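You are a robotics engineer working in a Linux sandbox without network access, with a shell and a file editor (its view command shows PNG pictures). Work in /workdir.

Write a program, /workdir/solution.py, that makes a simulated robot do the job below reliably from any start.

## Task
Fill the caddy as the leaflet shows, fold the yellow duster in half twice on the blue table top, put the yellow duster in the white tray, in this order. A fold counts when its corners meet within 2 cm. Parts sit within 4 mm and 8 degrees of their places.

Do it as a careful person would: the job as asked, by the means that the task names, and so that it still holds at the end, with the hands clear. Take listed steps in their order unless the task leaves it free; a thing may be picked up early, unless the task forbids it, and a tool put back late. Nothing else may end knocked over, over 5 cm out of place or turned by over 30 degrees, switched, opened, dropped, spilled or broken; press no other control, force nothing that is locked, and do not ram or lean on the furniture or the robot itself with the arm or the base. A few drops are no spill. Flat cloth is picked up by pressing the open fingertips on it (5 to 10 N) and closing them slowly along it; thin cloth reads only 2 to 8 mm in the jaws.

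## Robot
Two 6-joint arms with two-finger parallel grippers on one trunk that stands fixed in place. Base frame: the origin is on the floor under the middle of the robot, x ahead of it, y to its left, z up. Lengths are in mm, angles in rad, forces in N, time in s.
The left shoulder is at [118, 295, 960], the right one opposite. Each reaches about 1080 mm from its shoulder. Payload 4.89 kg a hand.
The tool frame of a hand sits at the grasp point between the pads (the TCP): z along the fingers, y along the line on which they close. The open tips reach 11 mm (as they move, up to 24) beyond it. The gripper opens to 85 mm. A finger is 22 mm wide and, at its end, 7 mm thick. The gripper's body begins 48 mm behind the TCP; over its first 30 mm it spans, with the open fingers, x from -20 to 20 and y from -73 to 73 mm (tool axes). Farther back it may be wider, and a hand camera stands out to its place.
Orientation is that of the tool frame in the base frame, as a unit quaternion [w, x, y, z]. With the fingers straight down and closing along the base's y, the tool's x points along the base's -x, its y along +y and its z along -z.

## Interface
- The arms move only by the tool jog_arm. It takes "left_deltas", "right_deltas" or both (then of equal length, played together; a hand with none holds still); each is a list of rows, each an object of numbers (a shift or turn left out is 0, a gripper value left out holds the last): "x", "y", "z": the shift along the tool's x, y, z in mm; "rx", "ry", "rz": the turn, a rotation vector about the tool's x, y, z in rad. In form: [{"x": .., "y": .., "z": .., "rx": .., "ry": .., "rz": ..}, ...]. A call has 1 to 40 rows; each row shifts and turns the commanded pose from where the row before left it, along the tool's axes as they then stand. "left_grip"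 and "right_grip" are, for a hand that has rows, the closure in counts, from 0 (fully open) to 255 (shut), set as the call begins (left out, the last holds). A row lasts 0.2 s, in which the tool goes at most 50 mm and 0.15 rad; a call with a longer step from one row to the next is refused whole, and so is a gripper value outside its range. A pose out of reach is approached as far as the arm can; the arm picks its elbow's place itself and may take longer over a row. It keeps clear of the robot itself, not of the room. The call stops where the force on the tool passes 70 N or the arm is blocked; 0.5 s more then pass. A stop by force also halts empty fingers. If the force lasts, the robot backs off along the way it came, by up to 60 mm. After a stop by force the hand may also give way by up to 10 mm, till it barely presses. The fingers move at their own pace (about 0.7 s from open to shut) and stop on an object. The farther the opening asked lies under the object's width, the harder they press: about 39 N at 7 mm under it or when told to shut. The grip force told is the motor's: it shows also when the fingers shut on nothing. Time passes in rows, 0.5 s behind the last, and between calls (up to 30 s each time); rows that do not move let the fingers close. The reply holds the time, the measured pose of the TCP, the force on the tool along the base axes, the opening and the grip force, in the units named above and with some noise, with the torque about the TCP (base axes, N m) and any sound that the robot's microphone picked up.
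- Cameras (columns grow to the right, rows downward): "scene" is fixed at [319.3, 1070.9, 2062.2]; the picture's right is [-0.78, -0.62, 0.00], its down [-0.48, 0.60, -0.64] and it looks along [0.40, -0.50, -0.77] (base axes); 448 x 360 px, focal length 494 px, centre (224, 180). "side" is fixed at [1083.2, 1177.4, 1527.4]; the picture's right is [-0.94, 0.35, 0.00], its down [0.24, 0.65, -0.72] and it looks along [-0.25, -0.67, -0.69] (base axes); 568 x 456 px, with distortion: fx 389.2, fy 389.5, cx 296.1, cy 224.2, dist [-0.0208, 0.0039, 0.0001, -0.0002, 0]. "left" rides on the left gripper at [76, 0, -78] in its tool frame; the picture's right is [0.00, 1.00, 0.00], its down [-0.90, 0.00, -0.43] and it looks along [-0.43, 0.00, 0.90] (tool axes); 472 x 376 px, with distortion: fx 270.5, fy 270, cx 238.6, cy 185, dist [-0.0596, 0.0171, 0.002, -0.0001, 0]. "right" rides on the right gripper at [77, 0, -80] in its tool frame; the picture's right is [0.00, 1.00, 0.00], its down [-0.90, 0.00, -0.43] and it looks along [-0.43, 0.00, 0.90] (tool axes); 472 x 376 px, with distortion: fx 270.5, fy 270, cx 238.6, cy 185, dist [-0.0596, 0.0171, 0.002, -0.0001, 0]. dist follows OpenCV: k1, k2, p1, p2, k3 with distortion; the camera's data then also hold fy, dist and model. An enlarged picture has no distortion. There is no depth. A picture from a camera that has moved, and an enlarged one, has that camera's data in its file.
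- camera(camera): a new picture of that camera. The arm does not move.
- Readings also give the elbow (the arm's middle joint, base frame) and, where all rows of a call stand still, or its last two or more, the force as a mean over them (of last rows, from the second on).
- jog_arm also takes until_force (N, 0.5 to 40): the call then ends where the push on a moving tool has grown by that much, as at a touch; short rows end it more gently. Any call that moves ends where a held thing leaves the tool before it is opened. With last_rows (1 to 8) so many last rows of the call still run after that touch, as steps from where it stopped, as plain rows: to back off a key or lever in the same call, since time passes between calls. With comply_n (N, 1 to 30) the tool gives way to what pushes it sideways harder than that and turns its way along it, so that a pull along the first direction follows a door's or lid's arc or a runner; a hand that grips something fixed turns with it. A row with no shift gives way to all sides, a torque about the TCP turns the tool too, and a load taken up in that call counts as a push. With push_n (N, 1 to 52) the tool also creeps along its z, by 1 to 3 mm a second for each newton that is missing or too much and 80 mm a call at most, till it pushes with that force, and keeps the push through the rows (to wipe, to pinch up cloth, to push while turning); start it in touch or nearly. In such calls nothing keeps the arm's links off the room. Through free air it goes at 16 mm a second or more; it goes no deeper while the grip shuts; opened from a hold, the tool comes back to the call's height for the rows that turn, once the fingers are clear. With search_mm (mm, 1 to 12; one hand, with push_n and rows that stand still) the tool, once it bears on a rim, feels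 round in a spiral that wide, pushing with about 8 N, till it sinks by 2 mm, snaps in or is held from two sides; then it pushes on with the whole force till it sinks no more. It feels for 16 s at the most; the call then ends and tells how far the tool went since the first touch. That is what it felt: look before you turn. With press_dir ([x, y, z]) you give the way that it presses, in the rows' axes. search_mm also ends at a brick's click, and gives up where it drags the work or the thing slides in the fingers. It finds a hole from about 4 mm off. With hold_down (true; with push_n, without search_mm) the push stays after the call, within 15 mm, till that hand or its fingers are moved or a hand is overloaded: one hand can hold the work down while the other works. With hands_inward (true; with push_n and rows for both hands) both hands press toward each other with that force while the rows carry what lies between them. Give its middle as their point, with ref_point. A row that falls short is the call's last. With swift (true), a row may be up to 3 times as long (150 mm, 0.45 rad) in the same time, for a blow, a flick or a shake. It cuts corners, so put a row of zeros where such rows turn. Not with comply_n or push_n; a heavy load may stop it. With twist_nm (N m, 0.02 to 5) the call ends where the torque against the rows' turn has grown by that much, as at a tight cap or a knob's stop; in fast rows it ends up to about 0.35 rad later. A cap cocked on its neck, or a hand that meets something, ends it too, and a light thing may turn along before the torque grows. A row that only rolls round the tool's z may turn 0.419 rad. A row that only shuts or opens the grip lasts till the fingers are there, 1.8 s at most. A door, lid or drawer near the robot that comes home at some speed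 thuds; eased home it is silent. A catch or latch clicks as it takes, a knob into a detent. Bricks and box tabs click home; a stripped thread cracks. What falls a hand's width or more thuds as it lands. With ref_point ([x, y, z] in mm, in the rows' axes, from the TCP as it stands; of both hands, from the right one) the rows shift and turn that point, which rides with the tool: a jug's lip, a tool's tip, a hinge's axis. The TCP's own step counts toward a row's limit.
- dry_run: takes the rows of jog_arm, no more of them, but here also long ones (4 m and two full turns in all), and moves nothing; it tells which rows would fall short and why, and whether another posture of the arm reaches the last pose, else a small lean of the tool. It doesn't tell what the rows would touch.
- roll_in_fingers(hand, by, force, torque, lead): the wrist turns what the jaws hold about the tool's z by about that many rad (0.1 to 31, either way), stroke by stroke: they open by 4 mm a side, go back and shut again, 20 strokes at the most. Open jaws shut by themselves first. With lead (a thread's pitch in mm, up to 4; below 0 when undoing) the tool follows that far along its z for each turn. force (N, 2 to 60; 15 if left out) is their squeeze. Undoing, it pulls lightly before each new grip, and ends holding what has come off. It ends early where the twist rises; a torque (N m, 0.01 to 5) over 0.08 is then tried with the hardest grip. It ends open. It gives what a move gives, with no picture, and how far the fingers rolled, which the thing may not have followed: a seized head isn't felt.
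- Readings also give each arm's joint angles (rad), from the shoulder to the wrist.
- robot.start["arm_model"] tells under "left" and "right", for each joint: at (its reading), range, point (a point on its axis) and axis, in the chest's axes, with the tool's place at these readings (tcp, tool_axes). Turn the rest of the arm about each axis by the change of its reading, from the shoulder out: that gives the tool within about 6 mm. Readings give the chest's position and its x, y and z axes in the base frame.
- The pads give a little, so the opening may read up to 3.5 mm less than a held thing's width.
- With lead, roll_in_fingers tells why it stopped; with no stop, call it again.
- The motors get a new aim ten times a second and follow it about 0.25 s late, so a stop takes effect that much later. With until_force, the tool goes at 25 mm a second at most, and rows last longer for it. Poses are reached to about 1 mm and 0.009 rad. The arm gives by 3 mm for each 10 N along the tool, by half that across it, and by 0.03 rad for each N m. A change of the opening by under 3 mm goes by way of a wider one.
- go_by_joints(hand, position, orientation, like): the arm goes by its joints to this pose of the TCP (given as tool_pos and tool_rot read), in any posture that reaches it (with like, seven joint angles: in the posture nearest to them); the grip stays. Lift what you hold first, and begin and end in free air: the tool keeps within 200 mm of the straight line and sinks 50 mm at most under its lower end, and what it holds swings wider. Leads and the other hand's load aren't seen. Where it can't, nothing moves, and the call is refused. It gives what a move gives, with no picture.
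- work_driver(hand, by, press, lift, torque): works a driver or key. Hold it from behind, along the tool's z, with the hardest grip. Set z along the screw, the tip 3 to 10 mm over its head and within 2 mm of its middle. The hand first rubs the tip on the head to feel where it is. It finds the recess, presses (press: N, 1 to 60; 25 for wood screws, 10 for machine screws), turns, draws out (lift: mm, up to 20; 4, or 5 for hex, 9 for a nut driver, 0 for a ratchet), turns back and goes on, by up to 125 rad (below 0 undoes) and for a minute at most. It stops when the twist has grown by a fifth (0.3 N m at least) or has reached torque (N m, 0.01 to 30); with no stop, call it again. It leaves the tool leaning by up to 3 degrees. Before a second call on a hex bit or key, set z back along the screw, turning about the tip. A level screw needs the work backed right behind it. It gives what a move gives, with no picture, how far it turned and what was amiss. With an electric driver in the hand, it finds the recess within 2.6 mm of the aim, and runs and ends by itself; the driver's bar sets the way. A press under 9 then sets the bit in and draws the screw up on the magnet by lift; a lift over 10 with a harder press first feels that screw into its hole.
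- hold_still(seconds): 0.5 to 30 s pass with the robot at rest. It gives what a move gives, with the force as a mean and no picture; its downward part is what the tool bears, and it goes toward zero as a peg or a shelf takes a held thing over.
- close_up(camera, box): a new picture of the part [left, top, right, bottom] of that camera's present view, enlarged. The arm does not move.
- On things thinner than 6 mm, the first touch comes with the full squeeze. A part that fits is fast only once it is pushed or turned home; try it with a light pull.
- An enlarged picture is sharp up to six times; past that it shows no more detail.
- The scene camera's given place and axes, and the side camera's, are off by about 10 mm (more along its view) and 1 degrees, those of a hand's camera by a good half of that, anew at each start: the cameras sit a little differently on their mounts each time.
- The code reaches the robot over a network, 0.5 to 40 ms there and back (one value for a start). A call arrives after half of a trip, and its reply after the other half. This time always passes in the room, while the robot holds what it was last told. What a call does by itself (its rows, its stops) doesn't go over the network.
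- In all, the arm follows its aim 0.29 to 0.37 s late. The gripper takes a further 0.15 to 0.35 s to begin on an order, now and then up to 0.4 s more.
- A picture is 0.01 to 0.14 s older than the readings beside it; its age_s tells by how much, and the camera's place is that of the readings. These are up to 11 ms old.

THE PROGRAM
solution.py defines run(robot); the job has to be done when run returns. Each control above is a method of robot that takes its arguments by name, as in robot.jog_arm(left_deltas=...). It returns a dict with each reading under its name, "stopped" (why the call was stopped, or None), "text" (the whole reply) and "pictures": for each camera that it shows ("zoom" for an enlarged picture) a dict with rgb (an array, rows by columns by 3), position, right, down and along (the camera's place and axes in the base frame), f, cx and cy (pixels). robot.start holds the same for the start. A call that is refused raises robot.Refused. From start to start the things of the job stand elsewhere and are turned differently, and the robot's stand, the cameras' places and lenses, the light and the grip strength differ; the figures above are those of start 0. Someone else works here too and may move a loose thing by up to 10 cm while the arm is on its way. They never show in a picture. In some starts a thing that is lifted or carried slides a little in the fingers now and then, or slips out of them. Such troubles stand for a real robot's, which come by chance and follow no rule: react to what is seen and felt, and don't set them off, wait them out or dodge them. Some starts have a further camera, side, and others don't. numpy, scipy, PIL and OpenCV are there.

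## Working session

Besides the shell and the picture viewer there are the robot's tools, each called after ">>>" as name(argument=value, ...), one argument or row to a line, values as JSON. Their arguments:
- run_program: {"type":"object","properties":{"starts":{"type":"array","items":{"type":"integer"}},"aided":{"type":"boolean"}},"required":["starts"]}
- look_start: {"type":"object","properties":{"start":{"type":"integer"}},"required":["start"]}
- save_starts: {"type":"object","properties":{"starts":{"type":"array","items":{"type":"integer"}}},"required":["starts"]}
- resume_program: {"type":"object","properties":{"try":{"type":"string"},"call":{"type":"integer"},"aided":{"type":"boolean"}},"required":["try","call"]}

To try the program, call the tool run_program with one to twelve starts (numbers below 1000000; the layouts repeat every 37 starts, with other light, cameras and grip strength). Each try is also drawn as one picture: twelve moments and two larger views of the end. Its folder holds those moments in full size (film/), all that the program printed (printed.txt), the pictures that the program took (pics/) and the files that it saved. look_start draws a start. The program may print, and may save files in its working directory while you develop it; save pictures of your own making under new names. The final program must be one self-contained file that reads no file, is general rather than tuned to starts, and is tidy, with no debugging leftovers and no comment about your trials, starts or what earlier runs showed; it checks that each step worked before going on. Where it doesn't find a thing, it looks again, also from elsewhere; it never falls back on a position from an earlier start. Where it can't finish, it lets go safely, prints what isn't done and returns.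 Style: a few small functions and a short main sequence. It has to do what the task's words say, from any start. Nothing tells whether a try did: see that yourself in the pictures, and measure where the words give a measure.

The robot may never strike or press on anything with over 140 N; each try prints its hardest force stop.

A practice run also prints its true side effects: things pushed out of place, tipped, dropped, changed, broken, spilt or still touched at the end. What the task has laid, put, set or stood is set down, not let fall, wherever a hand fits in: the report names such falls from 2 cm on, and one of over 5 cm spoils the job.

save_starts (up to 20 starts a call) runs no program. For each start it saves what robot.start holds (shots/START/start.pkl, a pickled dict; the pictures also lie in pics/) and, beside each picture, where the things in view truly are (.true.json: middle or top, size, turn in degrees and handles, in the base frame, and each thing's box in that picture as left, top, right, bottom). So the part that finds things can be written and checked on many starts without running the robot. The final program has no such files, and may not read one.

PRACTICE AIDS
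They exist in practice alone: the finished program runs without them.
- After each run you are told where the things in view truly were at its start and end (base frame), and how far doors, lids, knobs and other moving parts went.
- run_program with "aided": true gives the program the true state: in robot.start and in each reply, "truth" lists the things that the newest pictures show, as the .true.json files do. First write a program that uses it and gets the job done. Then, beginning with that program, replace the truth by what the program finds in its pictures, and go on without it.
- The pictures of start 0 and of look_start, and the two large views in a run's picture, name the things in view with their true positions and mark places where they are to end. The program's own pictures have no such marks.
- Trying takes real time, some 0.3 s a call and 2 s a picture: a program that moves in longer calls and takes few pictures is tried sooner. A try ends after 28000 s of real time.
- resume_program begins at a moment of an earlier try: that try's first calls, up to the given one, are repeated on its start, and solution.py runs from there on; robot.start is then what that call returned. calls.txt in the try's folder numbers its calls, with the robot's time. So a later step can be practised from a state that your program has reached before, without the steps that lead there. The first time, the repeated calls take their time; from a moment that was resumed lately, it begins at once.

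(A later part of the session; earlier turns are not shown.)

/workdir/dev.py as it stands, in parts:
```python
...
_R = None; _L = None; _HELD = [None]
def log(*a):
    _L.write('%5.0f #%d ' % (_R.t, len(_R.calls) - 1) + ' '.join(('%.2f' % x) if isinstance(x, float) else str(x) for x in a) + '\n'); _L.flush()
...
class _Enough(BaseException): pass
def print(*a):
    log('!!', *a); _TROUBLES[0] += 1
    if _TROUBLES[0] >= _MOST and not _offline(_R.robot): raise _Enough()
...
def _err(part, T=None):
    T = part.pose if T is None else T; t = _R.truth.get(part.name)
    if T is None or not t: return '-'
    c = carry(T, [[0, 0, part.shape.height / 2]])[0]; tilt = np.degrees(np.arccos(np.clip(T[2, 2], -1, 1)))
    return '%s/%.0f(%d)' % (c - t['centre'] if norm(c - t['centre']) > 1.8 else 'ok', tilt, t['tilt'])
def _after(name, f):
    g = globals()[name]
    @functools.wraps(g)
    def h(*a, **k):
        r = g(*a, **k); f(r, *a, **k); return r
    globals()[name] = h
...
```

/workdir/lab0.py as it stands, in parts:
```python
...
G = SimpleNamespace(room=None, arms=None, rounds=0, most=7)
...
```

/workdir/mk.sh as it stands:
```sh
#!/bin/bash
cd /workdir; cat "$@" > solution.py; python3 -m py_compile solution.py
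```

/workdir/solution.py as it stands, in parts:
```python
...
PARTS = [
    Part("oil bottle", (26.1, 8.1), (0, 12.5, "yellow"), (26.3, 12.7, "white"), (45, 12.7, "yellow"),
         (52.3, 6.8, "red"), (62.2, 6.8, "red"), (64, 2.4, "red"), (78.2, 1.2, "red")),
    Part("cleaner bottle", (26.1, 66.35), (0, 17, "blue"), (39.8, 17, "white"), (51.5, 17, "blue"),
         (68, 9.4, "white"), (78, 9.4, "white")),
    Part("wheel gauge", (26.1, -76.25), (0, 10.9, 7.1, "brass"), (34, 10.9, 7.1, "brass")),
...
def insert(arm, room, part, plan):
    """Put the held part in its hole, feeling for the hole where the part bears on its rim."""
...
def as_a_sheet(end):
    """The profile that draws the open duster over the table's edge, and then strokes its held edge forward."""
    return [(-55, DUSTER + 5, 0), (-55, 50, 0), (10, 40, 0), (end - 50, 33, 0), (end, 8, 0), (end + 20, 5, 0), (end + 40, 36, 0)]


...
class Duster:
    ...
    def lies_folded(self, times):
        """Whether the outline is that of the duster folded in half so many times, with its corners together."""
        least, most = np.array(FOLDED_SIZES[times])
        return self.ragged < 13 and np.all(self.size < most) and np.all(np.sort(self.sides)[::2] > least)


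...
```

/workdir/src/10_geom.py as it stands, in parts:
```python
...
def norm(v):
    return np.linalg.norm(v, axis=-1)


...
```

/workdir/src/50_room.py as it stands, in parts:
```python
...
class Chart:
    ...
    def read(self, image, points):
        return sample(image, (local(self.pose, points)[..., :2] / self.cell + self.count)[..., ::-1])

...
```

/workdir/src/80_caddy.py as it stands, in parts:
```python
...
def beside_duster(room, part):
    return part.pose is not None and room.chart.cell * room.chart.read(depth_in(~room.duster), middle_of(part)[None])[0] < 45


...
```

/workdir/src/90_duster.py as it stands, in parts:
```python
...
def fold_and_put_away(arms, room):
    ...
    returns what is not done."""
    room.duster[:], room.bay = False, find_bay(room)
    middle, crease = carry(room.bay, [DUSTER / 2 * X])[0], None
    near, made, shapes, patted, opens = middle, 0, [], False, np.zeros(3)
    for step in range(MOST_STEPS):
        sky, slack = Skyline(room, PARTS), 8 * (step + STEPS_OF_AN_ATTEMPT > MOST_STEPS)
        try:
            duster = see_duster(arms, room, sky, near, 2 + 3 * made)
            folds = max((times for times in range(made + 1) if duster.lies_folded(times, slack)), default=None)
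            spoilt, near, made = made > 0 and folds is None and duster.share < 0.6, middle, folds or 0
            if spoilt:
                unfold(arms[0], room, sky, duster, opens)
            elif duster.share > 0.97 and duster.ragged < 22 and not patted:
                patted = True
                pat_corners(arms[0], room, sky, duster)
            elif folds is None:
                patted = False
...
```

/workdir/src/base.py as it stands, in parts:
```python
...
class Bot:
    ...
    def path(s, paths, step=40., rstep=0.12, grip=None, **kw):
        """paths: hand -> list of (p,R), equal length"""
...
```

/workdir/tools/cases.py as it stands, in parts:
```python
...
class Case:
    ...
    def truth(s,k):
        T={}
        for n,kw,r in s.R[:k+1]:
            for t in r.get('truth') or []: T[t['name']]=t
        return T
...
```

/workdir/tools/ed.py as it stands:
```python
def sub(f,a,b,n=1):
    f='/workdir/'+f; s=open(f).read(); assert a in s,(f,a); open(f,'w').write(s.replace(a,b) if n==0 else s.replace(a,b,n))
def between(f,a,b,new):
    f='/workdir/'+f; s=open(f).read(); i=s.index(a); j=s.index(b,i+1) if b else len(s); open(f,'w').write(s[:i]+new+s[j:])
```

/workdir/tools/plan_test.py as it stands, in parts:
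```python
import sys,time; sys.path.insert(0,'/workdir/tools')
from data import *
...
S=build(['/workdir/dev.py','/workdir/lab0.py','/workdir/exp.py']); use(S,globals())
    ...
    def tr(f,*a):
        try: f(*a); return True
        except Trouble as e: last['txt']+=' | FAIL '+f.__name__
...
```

```bash
cd /workdir; cat > /tmp/e2.py <<'E'
import sys; sys.path.insert(0,'/workdir/tools')
from ed import *
sub('src/90_duster.py',"duster.lies_folded(times, slack))","duster.lies_folded(times, slack * bool(times)))")
E
python3 /tmp/e2.py; cat > exp.py <<'E'

_MOST = 40; G.most = 99
_after('see_duster', lambda d, *a: _R.t > 1650 and (_ for _ in ()).throw(_Enough()))
_after('shift_duster', lambda r, arm, room: log('shifted', _R.truth.get('yellow duster', {}).get('centre')))
_after('fill_caddy', lambda r, arm, room: log('CADDY DONE', r, *[p.name[:9] + ':' + _err(p) for p in PARTS if not _err(p).startswith('ok')]))
E
./mk.sh src/[0-9]*.py dev.py lab0.py exp.py; python3 -c "import solution"; cat > /tmp/t12.py <<'E'
import solution as S, numpy as np
print(S.as_a_sheet(170), S.as_a_sheet(185))
E
PYTHONPATH=. python3 /tmp/t12.py; sed -n 1,60p tools/plan_test.py
```

```text
import sys,time; sys.path.insert(0,'/workdir/tools')
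from data import *
from truth import truth
S=build(['/workdir/dev.py','/workdir/lab0.py','/workdir/exp.py']); use(S,globals())
import builtins; print=builtins.print
for name in ('pinch','follow','let_loose','draw_out','park','touch_down','jog','move','lift_clear','rise','where','travel','log'): setattr(S,name,lambda *a,**k:None)
S.Arm.grip=S.Arm.go=lambda *a,**k:None; S.can_move=lambda p:True
last={}
e0=S.easiest
def easiest(sky,ch):
    t=time.time(); p,w=e0(sky,ch); last['w']=w; last['p']=p
    last['txt']=last.get('txt','')+' | %s %s>%s %s'%(''.join(a.name[0] for a in p),tf(w[0]),tf(w[-1]),[int(np.degrees(np.arccos(-q[:,2,2].clip(-1,1))).max()) for q in p.values()])
    return p,w
S.easiest=easiest
def poly(P):
    P=carry(room.table,np.c_[np.array(P,float)[:,:2],np.full(len(P),2)])
    if cv2.contourArea(np.float32(P[:,:2]),True)<0: P=P[::-1]
    return Duster(ndimage.gaussian_filter1d(np.concatenate([spaced(a,b,1.1) for a,b in zip(P,np.roll(P,-1,0))]),1,axis=0,mode='wrap'))
H=[(-221,31),(-160,26),(-140,10),(-100,20),(-78,22),(-70,10),(-66,-70),(-85,-80),(-62,-100),(-115,-100),(-180,-135),(-200,-133),(-265,-100),(-268,-85),(-260,-65),(-225,-15),(-236,-10)]
for lay in map(int,sys.argv[2:]) if sys.argv[2:] else range(37):
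    st=pickle.load(open(f'shots/{lay}/start.pkl','rb')); T=truth(lay)
    if 'white tray inside' not in T: print(lay,'no tray'); continue
    rd=dict(st); arms=[Arm(types.SimpleNamespace(start=st),n,rd) for n in ('left','right')]
    t=T['blue table top']; room=Room(facing_away(pose(t['top'],np.radians(t['yaw']+90)*Z)))
    room.board,room.caddy=room.table@pose((-110,270,9)),room.table@pose((-32,270,31))
    t=T['white tray inside']; room.tray=pose(np.add(t['top'],18*Z),np.radians(t['yaw'])*Z); own=room.chart.own
    room.clutter=(outside(own-(175,360,0),(95,150))<0)|(norm(own-(175,-30,0))<100)|(own[...,0]>305)
    arms=sorted(arms,key=lambda a:norm(a.shoulder-at(room.table)))
    tf=lambda p:str(local(room.table,np.asarray(p)[...,:3])[...,:2].round().astype(int).tolist()).replace(' ','').replace('],[',' ').replace('[[','').replace(']]','')
    for p in PARTS: p.pose=hole_of(room.caddy,p)
    room.bay=find_bay(room); sky=Skyline(room,PARTS); y=local(room.table,at(room.bay))[1]; t0=time.time(); last['txt']=''
    def tr(f,*a):
        try: f(*a); return True
        except Trouble as e: last['txt']+=' | FAIL '+f.__name__
    s=arms[0].side; inl=lambda L,P:local(room.table,carry(L,np.c_[np.array(P,float),np.zeros(len(P))]))
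    sq=poly([(-285,y-164),(43,y-164),(43,y+164),(-285,y+164)]); W=sys.argv[1]
    if 'T' in W:
        for S.WHICH in (0,1): tr(spread_out,arms,room,sky,poly(H),[])
    if '1' in W: tr(spread_out,arms,room,sky,poly(inl(diagonal(room,-s),[(8,-220),(8,205),(-12,222),(-228,6)])),[])
    if '2' in W: tr(lay_as_sheet,arms,room,sky,edge_holds(room,sq))
    if 'P' in W: tr(pat_corners,arms[0],room,sky,sq)
    if 'F' in W:
        tr(fold,arms,room,sky,sq,np.zeros(3)); tr(lambda:last.update(o=fold(arms,room,sky,poly([(-125,y-167),(-125,y+167),(-291,y+167),(-291,y-167)]),-axis(room.bay,0))))
        last['txt']+=' opens %s'%(last['o']@room.table[:3,:3]).round(1)
    if 'C' in W:
        st=poly([(-290,y-84),(-122,y-84),(-122,y+84),(-290,y+84)])
        tr(put_in_tray,arms[0],room,sky,st,axis(room.bay,0)); P=last['p'][arms[0]]; w=last['w'][:,0]; last['txt']+=' tilts %s turn %d path %s'%(np.degrees(np.arcsin(-dot(axis(P,2),heading(w[:,3])))).astype(int)[[0,5,-5,-4,-3,-2,-1]],np.degrees(w[-1,3]-w[0,3]),tf(w[3:10:3]))
        last['txt']+=' tray %s'%tf(at(room.tray))
    print(lay,arms[0].name[0],'y%d'%y,'%.0fs'%(time.time()-t0),last['txt'].replace('FAIL lay_as_sheet','-'))
Traceback (most recent call last):
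  File "/tmp/t12.py", line 1, in <module>
    import solution as S, numpy as np
  File "/workdir/solution.py", line 10, in <module>
    import cv2
ModuleNotFoundError: No module named 'cv2'
```

```bash
cd /workdir; echo $PYTHONPATH; python3 - <<'E'
import re
s=open('tools/plan_test.py').read()
s=s.replace("    if 'P' in W:","""    if 'H' in W:
        room.duster=norm(own-(-157,-55,0))<90; print(beside_duster(room,PARTS[0]),end=' '); tr(shift_duster,arms[0],room)
    if 'P' in W:""").replace("for S.WHICH in (0,1): ","")
open('tools/plan_test.py','w').write(s)
E
OFFLINE=1 python3 tools/plan_test.py HT12F 6 17 33 16 2>&1 | cut -c1-420
```

```text
False Traceback (most recent call last):
  File "/workdir/tools/plan_test.py", line 42, in <module>
    room.duster=norm(own-(-157,-55,0))<90; print(beside_duster(room,PARTS[0]),end=' '); tr(shift_duster,arms[0],room)
                                                                                        ~~^^^^^^^^^^^^^^^^^^^^^^^^^^^
  File "/workdir/tools/plan_test.py", line 33, in tr
    try: f(*a); return True
         ~^^^^
  File "/workdir/dev.py", line 48, in h
    r = g(*a, **k); f(r, *a, **k); return r
                    ~^^^^^^^^^^^^
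  File "/workdir/exp.py", line 4, in <lambda>
    _after('shift_duster', lambda r, arm, room: log('shifted', _R.truth.get('yellow duster', {}).get('centre')))
                                                               ^^^^^^^^
AttributeError: 'NoneType' object has no attribute 'truth'
```

```bash
cd /workdir; sed -i "s/^_after('shift_duster', lambda r, arm, room: log(/_after('shift_duster', lambda r, arm, room: _R and log(/" exp.py; ./mk.sh src/[0-9]*.py dev.py lab0.py exp.py; OFFLINE=1 python3 tools/plan_test.py HT12F 6 17 33 16 2>&1 | cut -c1-480
```

```text
False 6 r y-32 10s  | rl -76,-102 -221,17>19,-175 -267,111 [0, 26] | rl -276,-189 -281,102>-130,-184 -130,119 [0, 41] | r -210,-32>-55,-32 [0] | rl 20,-183 -262,-183>-130,-173 -130,109 [10, 45] | r -210,-32>-55,-32 [0] | r -159,-70>-170,-149 [0] | rl 20,-32 -262,-32>-125,-176 -125,112 [22, 45] | rl -148,-32 -268,-32>-138,-94 -138,30 [30, 45] opens [-1.  1.  0.]
False 17 r y-32 9s  | rl -76,-102 -221,17>19,-175 -267,111 [10, 16] | rl 22,-174 -260,-188>-70,-162 -70,98 [10, 45] | r -180,-32>-55,-32 [0] | rl -272,-173 -272,109>-70,-173 -70,109 [0, 45] | r -180,-32>-55,-32 [0] | r -159,-70>-170,-149 [0] | rl 20,-32 -262,-32>-125,-176 -125,112 [22, 29] | rl -148,-32 -268,-32>-125,-94 -125,30 [27, 29] opens [-1.  1.  0.]
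False 33 l y-32 7s  | lr -221,17 -76,-102>19,111 -267,-175 [0, 16] | lr -280,104 -266,-178>55,98 55,-162 [0, 16] | lr -272,109 -272,-173>55,109 55,-173 [0, 14] | l -159,-70>-170,-149 [0] | lr -121,109 -121,-173>-125,112 -125,-176 [22, 22] | lr -148,-32 -268,-32>-125,30 -125,-94 [31, 27] opens [-1. -1.  0.]
False 16 r y-32 6s  | rl -76,-102 -221,17>19,-175 -267,111 [10, 16] | rl 22,-174 -260,-188>-70,-162 -70,98 [10, 45] | r -180,-32>-55,-32 [0] | rl -272,-173 -272,109>-70,-173 -70,109 [0, 45] | r -180,-32>-55,-32 [0] | r -159,-70>-170,-149 [0] | rl 20,-32 -262,-32>-125,-176 -125,112 [22, 29] | rl -148,-32 -268,-32>-125,-94 -125,30 [27, 29] opens [-1.  1.  0.]
```

>>> run_program(
  starts=[272,259,292,291,275,278,288,270,265,267,285,262],
  aided=true,
)

```text
start 272: the program ran to its end; ended at 980 s after 600 calls; force stops 0; side effects: none; picture: runs/051_start272/film.png
truly, at the start (base frame, mm): cleaner bottle middle [730.0, 492.0, 788.0], turned -90.0 degrees; oil bottle middle [682.0, 374.0, 788.0], turned -169.0 degrees; graphite tube middle [730.0, 425.0, 794.0], turned -90.0 degrees; wheel gauge middle [596.0, 338.0, 757.0], turned 139.0 degrees; grease pot middle [669.0, 163.0, 757.0], turned 154.0 degrees; abrasive block middle [640.0, 428.0, 765.0], turned -90.0 degrees; wheel brush middle [607.0, 228.0, 758.0], turned 99.0 degrees; yellow duster middle [721.0, 96.0, 759.0], its own corners [[765.0, 120.0, 741.0], [809.0, 53.0, 763.0], [647.0, 95.0, 741.0], [632.0, 181.0, 741.0]], 24% lying open; blue table top top [880.0, 150.0, 740.0], turned -90.0 degrees; white tray inside top [816.0, -235.0, 744.0], turned -65.0 degrees; white tray middle [816.0, -235.0, 751.0], turned -65.0 degrees; small parts board middle [765.0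, 420.0, 744.0], turned -90.0 degrees
truly, at the end (base frame, mm): cleaner bottle middle [874.0, 486.0, 796.0], turned -86.0 degrees; oil bottle middle [874.0, 429.0, 796.0], turned -167.0 degrees; graphite tube middle [874.0, 387.0, 802.0], turned -55.0 degrees; wheel gauge middle [874.0, 344.0, 774.0], turned 90.0 degrees; grease pot middle [822.0, 487.0, 774.0], turned 177.0 degrees; abrasive block middle [821.0, 424.0, 773.0], turned -90.0 degrees; wheel brush middle [821.0, 357.0, 775.0], turned 90.0 degrees; yellow duster middle [817.0, -236.0, 748.0], its own corners [[713.0, -184.0, 754.0], [717.0, -191.0, 749.0], [716.0, -196.0, 753.0], [717.0, -183.0, 754.0]], 26% lying open; blue table top top [880.0, 150.0, 740.0], turned -90.0 degrees; white tray inside top [816.0, -235.0, 744.0], turned -65.0 degrees

start 259: the program ran to its end; ended at 1116 s after 651 calls; force stops 0; side effects: none; picture: runs/051_start259/film.png
truly, at the start (base frame, mm): cleaner bottle middle [780.0, 542.0, 788.0], turned -90.0 degrees; oil bottle middle [880.0, 246.0, 779.0], turned -74.0 degrees; graphite tube middle [780.0, 475.0, 794.0], turned -90.0 degrees; wheel gauge middle [716.0, 219.0, 757.0], turned 149.0 degrees; grease pot middle [739.0, 411.0, 766.0], turned -6.0 degrees; abrasive block middle [634.0, 414.0, 750.0], turned -63.0 degrees; wheel brush middle [688.0, 327.0, 748.0], turned -131.0 degrees; yellow duster middle [770.0, 147.0, 759.0], its own corners [[815.0, 170.0, 741.0], [859.0, 103.0, 763.0], [701.0, 148.0, 741.0], [686.0, 237.0, 753.0]], 24% lying open; blue table top top [930.0, 200.0, 740.0], turned -90.0 degrees; white tray inside top [827.0, -183.0, 744.0], turned -120.0 degrees
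truly, at the end (base frame, mm): cleaner bottle middle [923.0, 536.0, 796.0], turned -93.0 degrees; oil bottle middle [922.0, 478.0, 796.0], turned -59.0 degrees; graphite tube middle [923.0, 435.0, 802.0], turned -51.0 degrees; wheel gauge middle [923.0, 394.0, 774.0], turned 90.0 degrees; grease pot middle [870.0, 537.0, 774.0], turned 3.0 degrees; abrasive block middle [870.0, 473.0, 773.0], turned -90.0 degrees; wheel brush middle [870.0, 405.0, 775.0], turned -90.0 degrees; yellow duster middle [830.0, -190.0, 749.0], its own corners [[806.0, -86.0, 749.0], [812.0, -81.0, 745.0], [814.0, -77.0, 746.0], [817.0, -77.0, 751.0]], 26% lying open; blue table top top [930.0, 200.0, 740.0], turned -90.0 degrees; white tray inside top [827.0, -183.0, 744.0], turned -120.0 degrees

start 292: the program ran to its end; ended at 1084 s after 605 calls; force stops 0; side effects: none; picture: runs/051_start292/film.png
truly, at the start (base frame, mm): cleaner bottle middle [730.0, 492.0, 788.0], turned -90.0 degrees; oil bottle middle [643.0, 270.0, 752.0], turned -165.0 degrees; graphite tube middle [730.0, 425.0, 794.0], turned -90.0 degrees; wheel gauge middle [735.0, 157.0, 757.0], turned -163.0 degrees; grease pot middle [693.0, 293.0, 761.0], turned -49.0 degrees; abrasive block middle [628.0, 405.0, 765.0], turned 171.0 degrees; wheel brush middle [623.0, 222.0, 758.0], turned -99.0 degrees; yellow duster middle [722.0, 93.0, 759.0], its own corners [[764.0, 127.0, 741.0], [811.0, 53.0, 763.0], [641.0, 92.0, 741.0], [630.0, 172.0, 741.0]], 24% lying open; blue table top top [880.0, 150.0, 740.0], turned -90.0 degrees; white tray inside top [805.0, -266.0, 744.0], turned -116.0 degrees; small parts board middle [765.0, 420.0, 744.0], turned -90.0 degrees; white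 tray middle [805.0, -266.0, 751.0], turned -116.0 degrees
truly, at the end (base frame, mm): cleaner bottle middle [874.0, 485.0, 796.0], turned -83.0 degrees; oil bottle middle [873.0, 428.0, 796.0], turned 135.0 degrees; graphite tube middle [875.0, 386.0, 802.0], turned -61.0 degrees; wheel gauge middle [874.0, 342.0, 774.0], turned -89.0 degrees; grease pot middle [820.0, 484.0, 774.0], turned 41.0 degrees; abrasive block middle [821.0, 423.0, 773.0], turned -90.0 degrees; wheel brush middle [821.0, 354.0, 775.0], turned -90.0 degrees; yellow duster middle [803.0, -267.0, 748.0], its own corners [[756.0, -170.0, 755.0], [771.0, -160.0, 756.0], [767.0, -158.0, 750.0], [766.0, -164.0, 745.0]], 27% lying open; blue table top top [880.0, 150.0, 740.0], turned -90.0 degrees; white tray inside top [805.0, -266.0, 744.0], turned -116.0 degrees

start 291: the program ran to its end; ended at 1145 s after 706 calls; force stops 0; side effects: care gauge on the floor; picture: runs/051_start291/film.png
truly, at the start (base frame, mm): cleaner bottle middle [730.0, 492.0, 788.0], turned -90.0 degrees; oil bottle middle [684.0, 354.0, 788.0], turned 98.0 degrees; graphite tube middle [730.0, 425.0, 794.0], turned -90.0 degrees; wheel gauge middle [586.0, 488.0, 757.0], turned 51.0 degrees; grease pot middle [765.0, 154.0, 757.0], turned -54.0 degrees; abrasive block middle [604.0, 343.0, 762.0], turned 174.0 degrees; wheel brush middle [593.0, 255.0, 758.0], turned -16.0 degrees; yellow duster middle [723.0, 88.0, 758.0], its own corners [[777.0, 120.0, 741.0], [810.0, 37.0, 752.0], [667.0, 101.0, 741.0], [656.0, 195.0, 741.0]], 23% lying open; blue table top top [880.0, 150.0, 740.0], turned -90.0 degrees; white tray inside top [752.0, -198.0, 744.0], turned -125.0 degrees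; white tray middle [752.0, -198.0, 751.0], turned -125.0 degrees; small parts board middle [765.0, 420.0, 744.0], turned -90.0 degrees; track care caddy middle [848.0, 420.0, 760.0], turned -90.0 degrees
truly, at the end (base frame, mm): cleaner bottle middle [874.0, 487.0, 796.0], turned -92.0 degrees; oil bottle middle [873.0, 429.0, 796.0], turned 113.0 degrees; graphite tube middle [874.0, 387.0, 802.0], turned -51.0 degrees; wheel gauge middle [792.0, -12.0, 7.0], turned 15.0 degrees; grease pot middle [820.0, 486.0, 774.0], turned -25.0 degrees; abrasive block middle [821.0, 424.0, 773.0], turned -90.0 degrees; wheel brush middle [820.0, 356.0, 775.0], turned -90.0 degrees; yellow duster middle [769.0, -220.0, 748.0], its own corners [[882.0, -203.0, 746.0], [880.0, -196.0, 746.0], [875.0, -214.0, 760.0], [880.0, -207.0, 745.0]], 26% lying open; blue table top top [880.0, 150.0, 740.0], turned -90.0 degrees; white tray inside top [769.0, -209.0, 744.0], turned -129.0 degrees

start 275: the program ran to its end; ended at 1004 s after 590 calls; force stops 0; side effects: none; picture: runs/051_start275/film.png
truly, at the start (base frame, mm): cleaner bottle middle [864.0, -168.0, 788.0], turned -135.0 degrees; oil bottle middle [619.0, -388.0, 779.0], turned 159.0 degrees; graphite tube middle [817.0, -215.0, 794.0], turned -135.0 degrees; wheel gauge middle [729.0, -170.0, 766.0], turned 22.0 degrees; grease pot middle [753.0, -256.0, 766.0], turned 172.0 degrees; abrasive block middle [613.0, -251.0, 756.0], turned -125.0 degrees; wheel brush middle [772.0, -443.0, 758.0], turned -68.0 degrees; yellow duster middle [580.0, -442.0, 757.0], its own corners [[626.0, -456.0, 741.0], [610.0, -534.0, 763.0], [524.0, -389.0, 741.0], [616.0, -331.0, 741.0]],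 23% lying open; blue table top top [729.0, -516.0, 740.0], turned -135.0 degrees; white tray inside top [332.0, -725.0, 744.0], turned -123.0 degrees; small parts board middle [838.0, -244.0, 744.0], turned -135.0 degrees
truly, at the end (base frame, mm): cleaner bottle middle [962.0, -273.0, 796.0], turned -149.0 degrees; oil bottle middle [921.0, -316.0, 796.0], turned 178.0 degrees; graphite tube middle [890.0, -345.0, 802.0], turned -142.0 degrees; wheel gauge middle [861.0, -375.0, 774.0], turned 45.0 degrees; grease pot middle [924.0, -235.0, 774.0], turned 172.0 degrees; abrasive block middle [881.0, -281.0, 773.0], turned -135.0 degrees; wheel brush middle [832.0, -329.0, 775.0], turned -135.0 degrees; yellow duster middle [334.0, -728.0, 748.0], its own corners [[442.0, -693.0, 749.0], [445.0, -694.0, 750.0], [439.0, -711.0, 747.0], [445.0, -702.0, 745.0]], 26% lying open; blue table top top [729.0, -516.0, 740.0], turned -135.0 degrees; white tray inside top [332.0, -725.0, 744.0], turned -123.0 degrees

start 278: the program ran to its end; ended at 1655 s after 1013 calls; force stops 0; side effects: none; picture: runs/051_start278/film.png
truly, at the start (base frame, mm): cleaner bottle middle [742.0, 230.0, 779.0], turned 177.0 degrees; oil bottle middle [724.0, 166.0, 779.0], turned 48.0 degrees; graphite tube middle [730.0, 425.0, 794.0], turned -90.0 degrees; wheel gauge middle [650.0, 500.0, 766.0], turned -90.0 degrees; grease pot middle [743.0, 338.0, 766.0], turned -41.0 degrees; abrasive block middle [667.0, 393.0, 765.0], turned -6.0 degrees; wheel brush middle [602.0, 307.0, 758.0], turned -92.0 degrees; yellow duster middle [723.0, 94.0, 758.0], its own corners [[765.0, 120.0, 741.0], [809.0, 53.0, 763.0], [641.0, 90.0, 741.0], [650.0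, 181.0, 741.0]], 23% lying open; blue table top top [880.0, 150.0, 740.0], turned -90.0 degrees; white tray inside top [769.0, -269.0, 744.0], turned -93.0 degrees; small parts board middle [765.0, 420.0, 744.0], turned -90.0 degrees; white tray middle [769.0, -269.0, 751.0], turned -93.0 degrees; track care caddy middle [848.0, 420.0, 760.0], turned -90.0 degrees; track rubber middle [340.0, 770.0, 760.0], turned 15.0 degrees
truly, at the end (base frame, mm): cleaner bottle middle [868.0, 483.0, 796.0], turned -149.0 degrees; oil bottle middle [868.0, 425.0, 796.0], turned -3.0 degrees; graphite tube middle [866.0, 383.0, 802.0], turned -61.0 degrees; wheel gauge middle [638.0, 505.0, 760.0], turned -94.0 degrees; grease pot middle [817.0, 485.0, 774.0], turned -44.0 degrees; abrasive block middle [814.0, 423.0, 773.0], turned 88.0 degrees; wheel brush middle [812.0, 356.0, 775.0], turned -92.0 degrees; yellow duster middle [753.0, 121.0, 742.0], its own corners [[918.0, -43.0, 752.0], [591.0, -42.0, 741.0], [590.0, 292.0, 746.0], [912.0, 275.0, 748.0]], 96% lying open; blue table top top [880.0, 150.0, 740.0], turned -90.0 degrees; white tray inside top [769.0, -269.0, 744.0], turned -93.0 degrees

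start 288: the program ran to its end; ended at 1707 s after 898 calls; force stops 0; side effects: none; picture: runs/051_start288/film.png
truly, at the start (base frame, mm): cleaner bottle middle [730.0, 492.0, 788.0], turned -90.0 degrees; oil bottle middle [624.0, 243.0, 779.0], turned -111.0 degrees; graphite tube middle [730.0, 425.0, 794.0], turned -90.0 degrees; wheel gauge middle [650.0, 500.0, 766.0], turned -90.0 degrees; grease pot middle [689.0, 243.0, 757.0], turned -94.0 degrees; abrasive block middle [640.0, 428.0, 765.0], turned -90.0 degrees; wheel brush middle [721.0, 173.0, 758.0], turned 6.0 degrees; yellow duster middle [722.0, 94.0, 758.0], its own corners [[765.0, 120.0, 741.0], [809.0, 53.0, 763.0], [644.0, 92.0, 741.0], [644.0, 182.0, 741.0]], 23% lying open; blue table top top [880.0, 150.0, 740.0], turned -90.0 degrees; white tray inside top [758.0, -268.0, 744.0], turned -54.0 degrees; small parts board middle [765.0, 420.0, 744.0], turned -90.0 degrees
truly, at the end (base frame, mm): cleaner bottle middle [874.0, 487.0, 796.0], turned -89.0 degrees; oil bottle middle [874.0, 429.0, 796.0], turned -86.0 degrees; graphite tube middle [874.0, 386.0, 802.0], turned -57.0 degrees; wheel gauge middle [874.0, 344.0, 774.0], turned -90.0 degrees; grease pot middle [821.0, 487.0, 774.0], turned -70.0 degrees; abrasive block middle [821.0, 425.0, 773.0], turned -90.0 degrees; wheel brush middle [821.0, 356.0, 775.0], turned 90.0 degrees; yellow duster middle [846.0, 81.0, 744.0], its own corners [[762.0, -64.0, 741.0], [661.0, 166.0, 741.0], [954.0, 268.0, 748.0], [815.0, 0.0, 742.0]], 64% lying open; blue table top top [880.0, 150.0, 740.0], turned -90.0 degrees; white tray inside top [758.0, -268.0, 744.0], turned -54.0 degrees; green t-shirt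 middle [1049.0, 120.0, 775.0], its own corners (two of the hem, then the upper outer ends) [[968.0, 125.0, 742.0], [1044.0, 143.0, 741.0], [1065.0, 22.0, 741.0], [989.0, 194.0, 743.0]], the middle of its top edge [1141.0, 68.0, 742.0], 18% lying open

start 270: the program ran to its end; ended at 1745 s after 1006 calls; force stops 0; side effects: none; picture: runs/051_start270/film.png
truly, at the start (base frame, mm): cleaner bottle middle [593.0, -364.0, 779.0], turned -56.0 degrees; oil bottle middle [592.0, -277.0, 779.0], turned -166.0 degrees; graphite tube middle [817.0, -215.0, 794.0], turned -135.0 degrees; wheel gauge middle [752.0, -68.0, 757.0], turned -61.0 degrees; grease pot middle [736.0, -285.0, 766.0], turned 163.0 degrees; abrasive block middle [755.0, -150.0, 765.0], turned -135.0 degrees; wheel brush middle [683.0, -163.0, 763.0], turned 117.0 degrees; yellow duster middle [579.0, -442.0, 759.0], its own corners [[626.0, -456.0, 741.0], [609.0, -534.0, 763.0], [527.0, -388.0, 741.0], [578.0, -331.0, 786.0]], 22% lying open; blue table top top [729.0, -516.0, 740.0], turned -135.0 degrees; white tray inside top [398.0, -701.0, 744.0], turned -160.0 degrees; white tray middle [398.0, -701.0, 751.0], turned -160.0 degrees
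truly, at the end (base frame, mm): cleaner bottle middle [964.0, -273.0, 796.0], turned -44.0 degrees; oil bottle middle [922.0, -314.0, 796.0], turned -160.0 degrees; graphite tube middle [893.0, -348.0, 807.0], turned 118.0 degrees; wheel gauge middle [809.0, -438.0, 747.0], turned -120.0 degrees; grease pot middle [925.0, -235.0, 774.0], turned 159.0 degrees; abrasive block middle [881.0, -280.0, 773.0], turned -134.0 degrees; wheel brush middle [642.0, -260.0, 758.0], turned -135.0 degrees; yellow duster middle [868.0, -420.0, 769.0], its own corners [[881.0, -424.0, 742.0], [781.0, -414.0, 744.0], [791.0, -289.0, 750.0], [908.0, -349.0, 772.0]], 27% lying open; blue table top top [729.0, -516.0, 740.0], turned -135.0 degrees; white tray inside top [398.0, -701.0, 744.0], turned -160.0 degrees; track care caddy middle [897.0, -302.0, 760.0], turned -135.0 degrees; caddy leaflet middle [1087.0, -414.0, 873.0], turned -136.0 degrees; small parts board middle [838.0, -244.0, 744.0], turned -135.0 degrees

start 265: the program ran to its end; ended at 1397 s after 929 calls; force stops 0; side effects: duster on the floor; picture: runs/051_start265/film.png
truly, at the start (base frame, mm): cleaner bottle middle [900.0, -203.0, 788.0], turned -135.0 degrees; oil bottle middle [791.0, -444.0, 779.0], turned 134.0 degrees; graphite tube middle [852.0, -251.0, 794.0], turned -135.0 degrees; wheel gauge middle [679.0, -229.0, 751.0], turned -119.0 degrees; grease pot middle [821.0, -313.0, 766.0], turned 53.0 degrees; abrasive block middle [791.0, -185.0, 765.0], turned -135.0 degrees; wheel brush middle [755.0, -232.0, 767.0], turned 135.0 degrees; yellow duster middle [614.0, -480.0, 758.0], its own corners [[661.0, -491.0, 741.0], [646.0, -570.0, 763.0], [553.0,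 -424.0, 741.0], [628.0, -368.0, 741.0]], 23% lying open; blue table top top [764.0, -551.0, 740.0], turned -135.0 degrees; white tray inside top [416.0, -746.0, 744.0], turned -168.0 degrees; white tray middle [416.0, -746.0, 751.0], turned -168.0 degrees
truly, at the end (base frame, mm): cleaner bottle middle [996.0, -310.0, 796.0], turned -144.0 degrees; oil bottle middle [955.0, -352.0, 796.0], turned 139.0 degrees; graphite tube middle [924.0, -381.0, 802.0], turned -137.0 degrees; wheel gauge middle [894.0, -410.0, 774.0], turned 45.0 degrees; grease pot middle [958.0, -273.0, 774.0], turned 63.0 degrees; abrasive block middle [914.0, -316.0, 773.0], turned -135.0 degrees; wheel brush middle [865.0, -365.0, 775.0], turned 45.0 degrees; yellow duster middle [459.0, -426.0, 15.0], its own corners [[598.0, -335.0, 1.0], [468.0, -349.0, 18.0], [308.0, -542.0, 5.0], [491.0, -481.0, 6.0]], 24% lying open; blue table top top [764.0, -551.0, 740.0], turned -135.0 degrees; white tray inside top [416.0, -746.0, 744.0], turned -168.0 degrees; model shunter middle [633.0, 654.0, 794.0], turned -45.0 degrees

start 267: the program ran to its end; ended at 1675 s after 986 calls; force stops 0; side effects: none; picture: runs/051_start267/film.png
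truly, at the start (base frame, mm): cleaner bottle middle [899.0, -133.0, 788.0], turned -135.0 degrees; oil bottle middle [827.0, -384.0, 779.0], turned 130.0 degrees; graphite tube middle [852.0, -180.0, 794.0], turned -135.0 degrees; wheel gauge middle [577.0, -255.0, 757.0], turned -150.0 degrees; grease pot middle [712.0, -391.0, 757.0], turned -42.0 degrees; abrasive block middle [750.0, -108.0, 763.0], turned -177.0 degrees; wheel brush middle [818.0, -215.0, 767.0], turned -162.0 degrees; yellow duster middle [611.0, -410.0, 758.0], its own corners [[662.0, -420.0, 741.0], [643.0, -501.0, 763.0], [553.0, -350.0, 741.0], [636.0, -301.0, 741.0]], 23% lying open; blue table top top [764.0, -481.0, 740.0], turned -135.0 degrees; white tray inside top [431.0, -729.0, 744.0], turned -159.0 degrees; white tray middle [431.0, -729.0, 751.0], turned -159.0 degrees
truly, at the end (base frame, mm): cleaner bottle middle [995.0, -240.0, 796.0], turned -145.0 degrees; oil bottle middle [955.0, -281.0, 796.0], turned 131.0 degrees; graphite tube middle [925.0, -312.0, 802.0], turned -149.0 degrees; wheel gauge middle [895.0, -342.0, 774.0], turned -134.0 degrees; grease pot middle [958.0, -203.0, 774.0], turned -31.0 degrees; abrasive block middle [879.0, -151.0, 765.0], turned -135.0 degrees; wheel brush middle [795.0, -174.0, 767.0], turned -135.0 degrees; yellow duster middle [610.0, -366.0, 744.0], its own corners [[618.0, -254.0, 757.0], [619.0, -256.0, 741.0], [613.0, -256.0, 741.0], [616.0, -255.0, 742.0]], 26% lying open; blue table top top [764.0, -481.0, 740.0], turned -135.0 degrees; white tray inside top [431.0, -729.0, 744.0], turned -159.0 degrees

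start 285: the program ran to its end; ended at 1478 s after 829 calls; force stops 0; side effects: none; picture: runs/051_start285/film.png
truly, at the start (base frame, mm): cleaner bottle middle [723.0, 381.0, 788.0], turned -98.0 degrees; oil bottle middle [713.0, 276.0, 779.0], turned 117.0 degrees; graphite tube middle [780.0, 475.0, 794.0], turned -90.0 degrees; wheel gauge middle [700.0, 550.0, 766.0], turned -90.0 degrees; grease pot middle [780.0, 402.0, 766.0], turned -90.0 degrees; abrasive block middle [632.0, 389.0, 750.0], turned 98.0 degrees; wheel brush middle [668.0, 296.0, 758.0], turned -74.0 degrees; yellow duster middle [773.0, 145.0, 758.0], its own corners [[815.0, 170.0, 741.0], [860.0, 103.0, 763.0], [691.0, 141.0, 741.0], [704.0, 234.0, 741.0]], 23% lying open; blue table top top [930.0, 200.0, 740.0], turned -90.0 degrees; white tray inside top [799.0, -146.0, 744.0], turned -61.0 degrees; white tray middle [799.0, -146.0, 751.0], turned -61.0 degrees
truly, at the end (base frame, mm): cleaner bottle middle [924.0, 535.0, 796.0], turned -81.0 degrees; oil bottle middle [924.0, 478.0, 796.0], turned 134.0 degrees; graphite tube middle [925.0, 435.0, 802.0], turned -67.0 degrees; wheel gauge middle [924.0, 393.0, 774.0], turned -90.0 degrees; grease pot middle [871.0, 536.0, 774.0], turned -79.0 degrees; abrasive block middle [871.0, 473.0, 773.0], turned 90.0 degrees; wheel brush middle [870.0, 405.0, 775.0], turned -90.0 degrees; yellow duster middle [802.0, -151.0, 749.0], its own corners [[698.0, -113.0, 760.0], [705.0, -100.0, 754.0], [701.0, -97.0, 754.0], [701.0, -113.0, 747.0]], 26% lying open; blue table top top [930.0, 200.0, 740.0], turned -90.0 degrees; white tray inside top [799.0, -146.0, 744.0], turned -61.0 degrees

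start 262: the program ran to its end; ended at 934 s after 542 calls; force stops 0; side effects: none; picture: runs/051_start262/film.png
truly, at the start (base frame, mm): cleaner bottle middle [803.0, 249.0, 779.0], turned 68.0 degrees; oil bottle middle [635.0, 267.0, 752.0], turned 179.0 degrees; graphite tube middle [730.0, 425.0, 794.0], turned -90.0 degrees; wheel gauge middle [623.0, 369.0, 766.0], turned -119.0 degrees; grease pot middle [740.0, 367.0, 766.0], turned 95.0 degrees; abrasive block middle [640.0, 428.0, 765.0], turned -90.0 degrees; wheel brush middle [687.0, 425.0, 767.0], turned -90.0 degrees; yellow duster middle [723.0, 95.0, 758.0], its own corners [[765.0, 120.0, 741.0], [810.0, 53.0, 763.0], [641.0, 91.0, 741.0], [654.0, 184.0, 741.0]], 23% lying open; blue table top top [880.0, 150.0, 740.0], turned -90.0 degrees; white tray inside top [815.0, -184.0, 744.0], turned -116.0 degrees; white tray middle [815.0, -184.0, 751.0], turned -116.0 degrees; small parts board middle [765.0, 420.0, 744.0], turned -90.0 degrees; track care caddy middle [848.0, 420.0, 760.0], turned -90.0 degrees
truly, at the end (base frame, mm): cleaner bottle middle [872.0, 484.0, 796.0], turned 93.0 degrees; oil bottle middle [871.0, 426.0, 796.0], turned -119.0 degrees; graphite tube middle [870.0, 384.0, 802.0], turned -56.0 degrees; wheel gauge middle [871.0, 342.0, 774.0], turned -90.0 degrees; grease pot middle [818.0, 483.0, 774.0], turned 106.0 degrees; abrasive block middle [818.0, 423.0, 773.0], turned -91.0 degrees; wheel brush middle [817.0, 353.0, 775.0], turned -90.0 degrees; yellow duster middle [827.0, -187.0, 748.0], its own corners [[805.0, -72.0, 750.0], [810.0, -75.0, 759.0], [802.0, -82.0, 754.0], [808.0, -80.0, 748.0]], 26% lying open; blue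 table top top [880.0, 150.0, 740.0], turned -90.0 degrees; white tray inside top [822.0, -193.0, 744.0], turned -118.0 degrees
```

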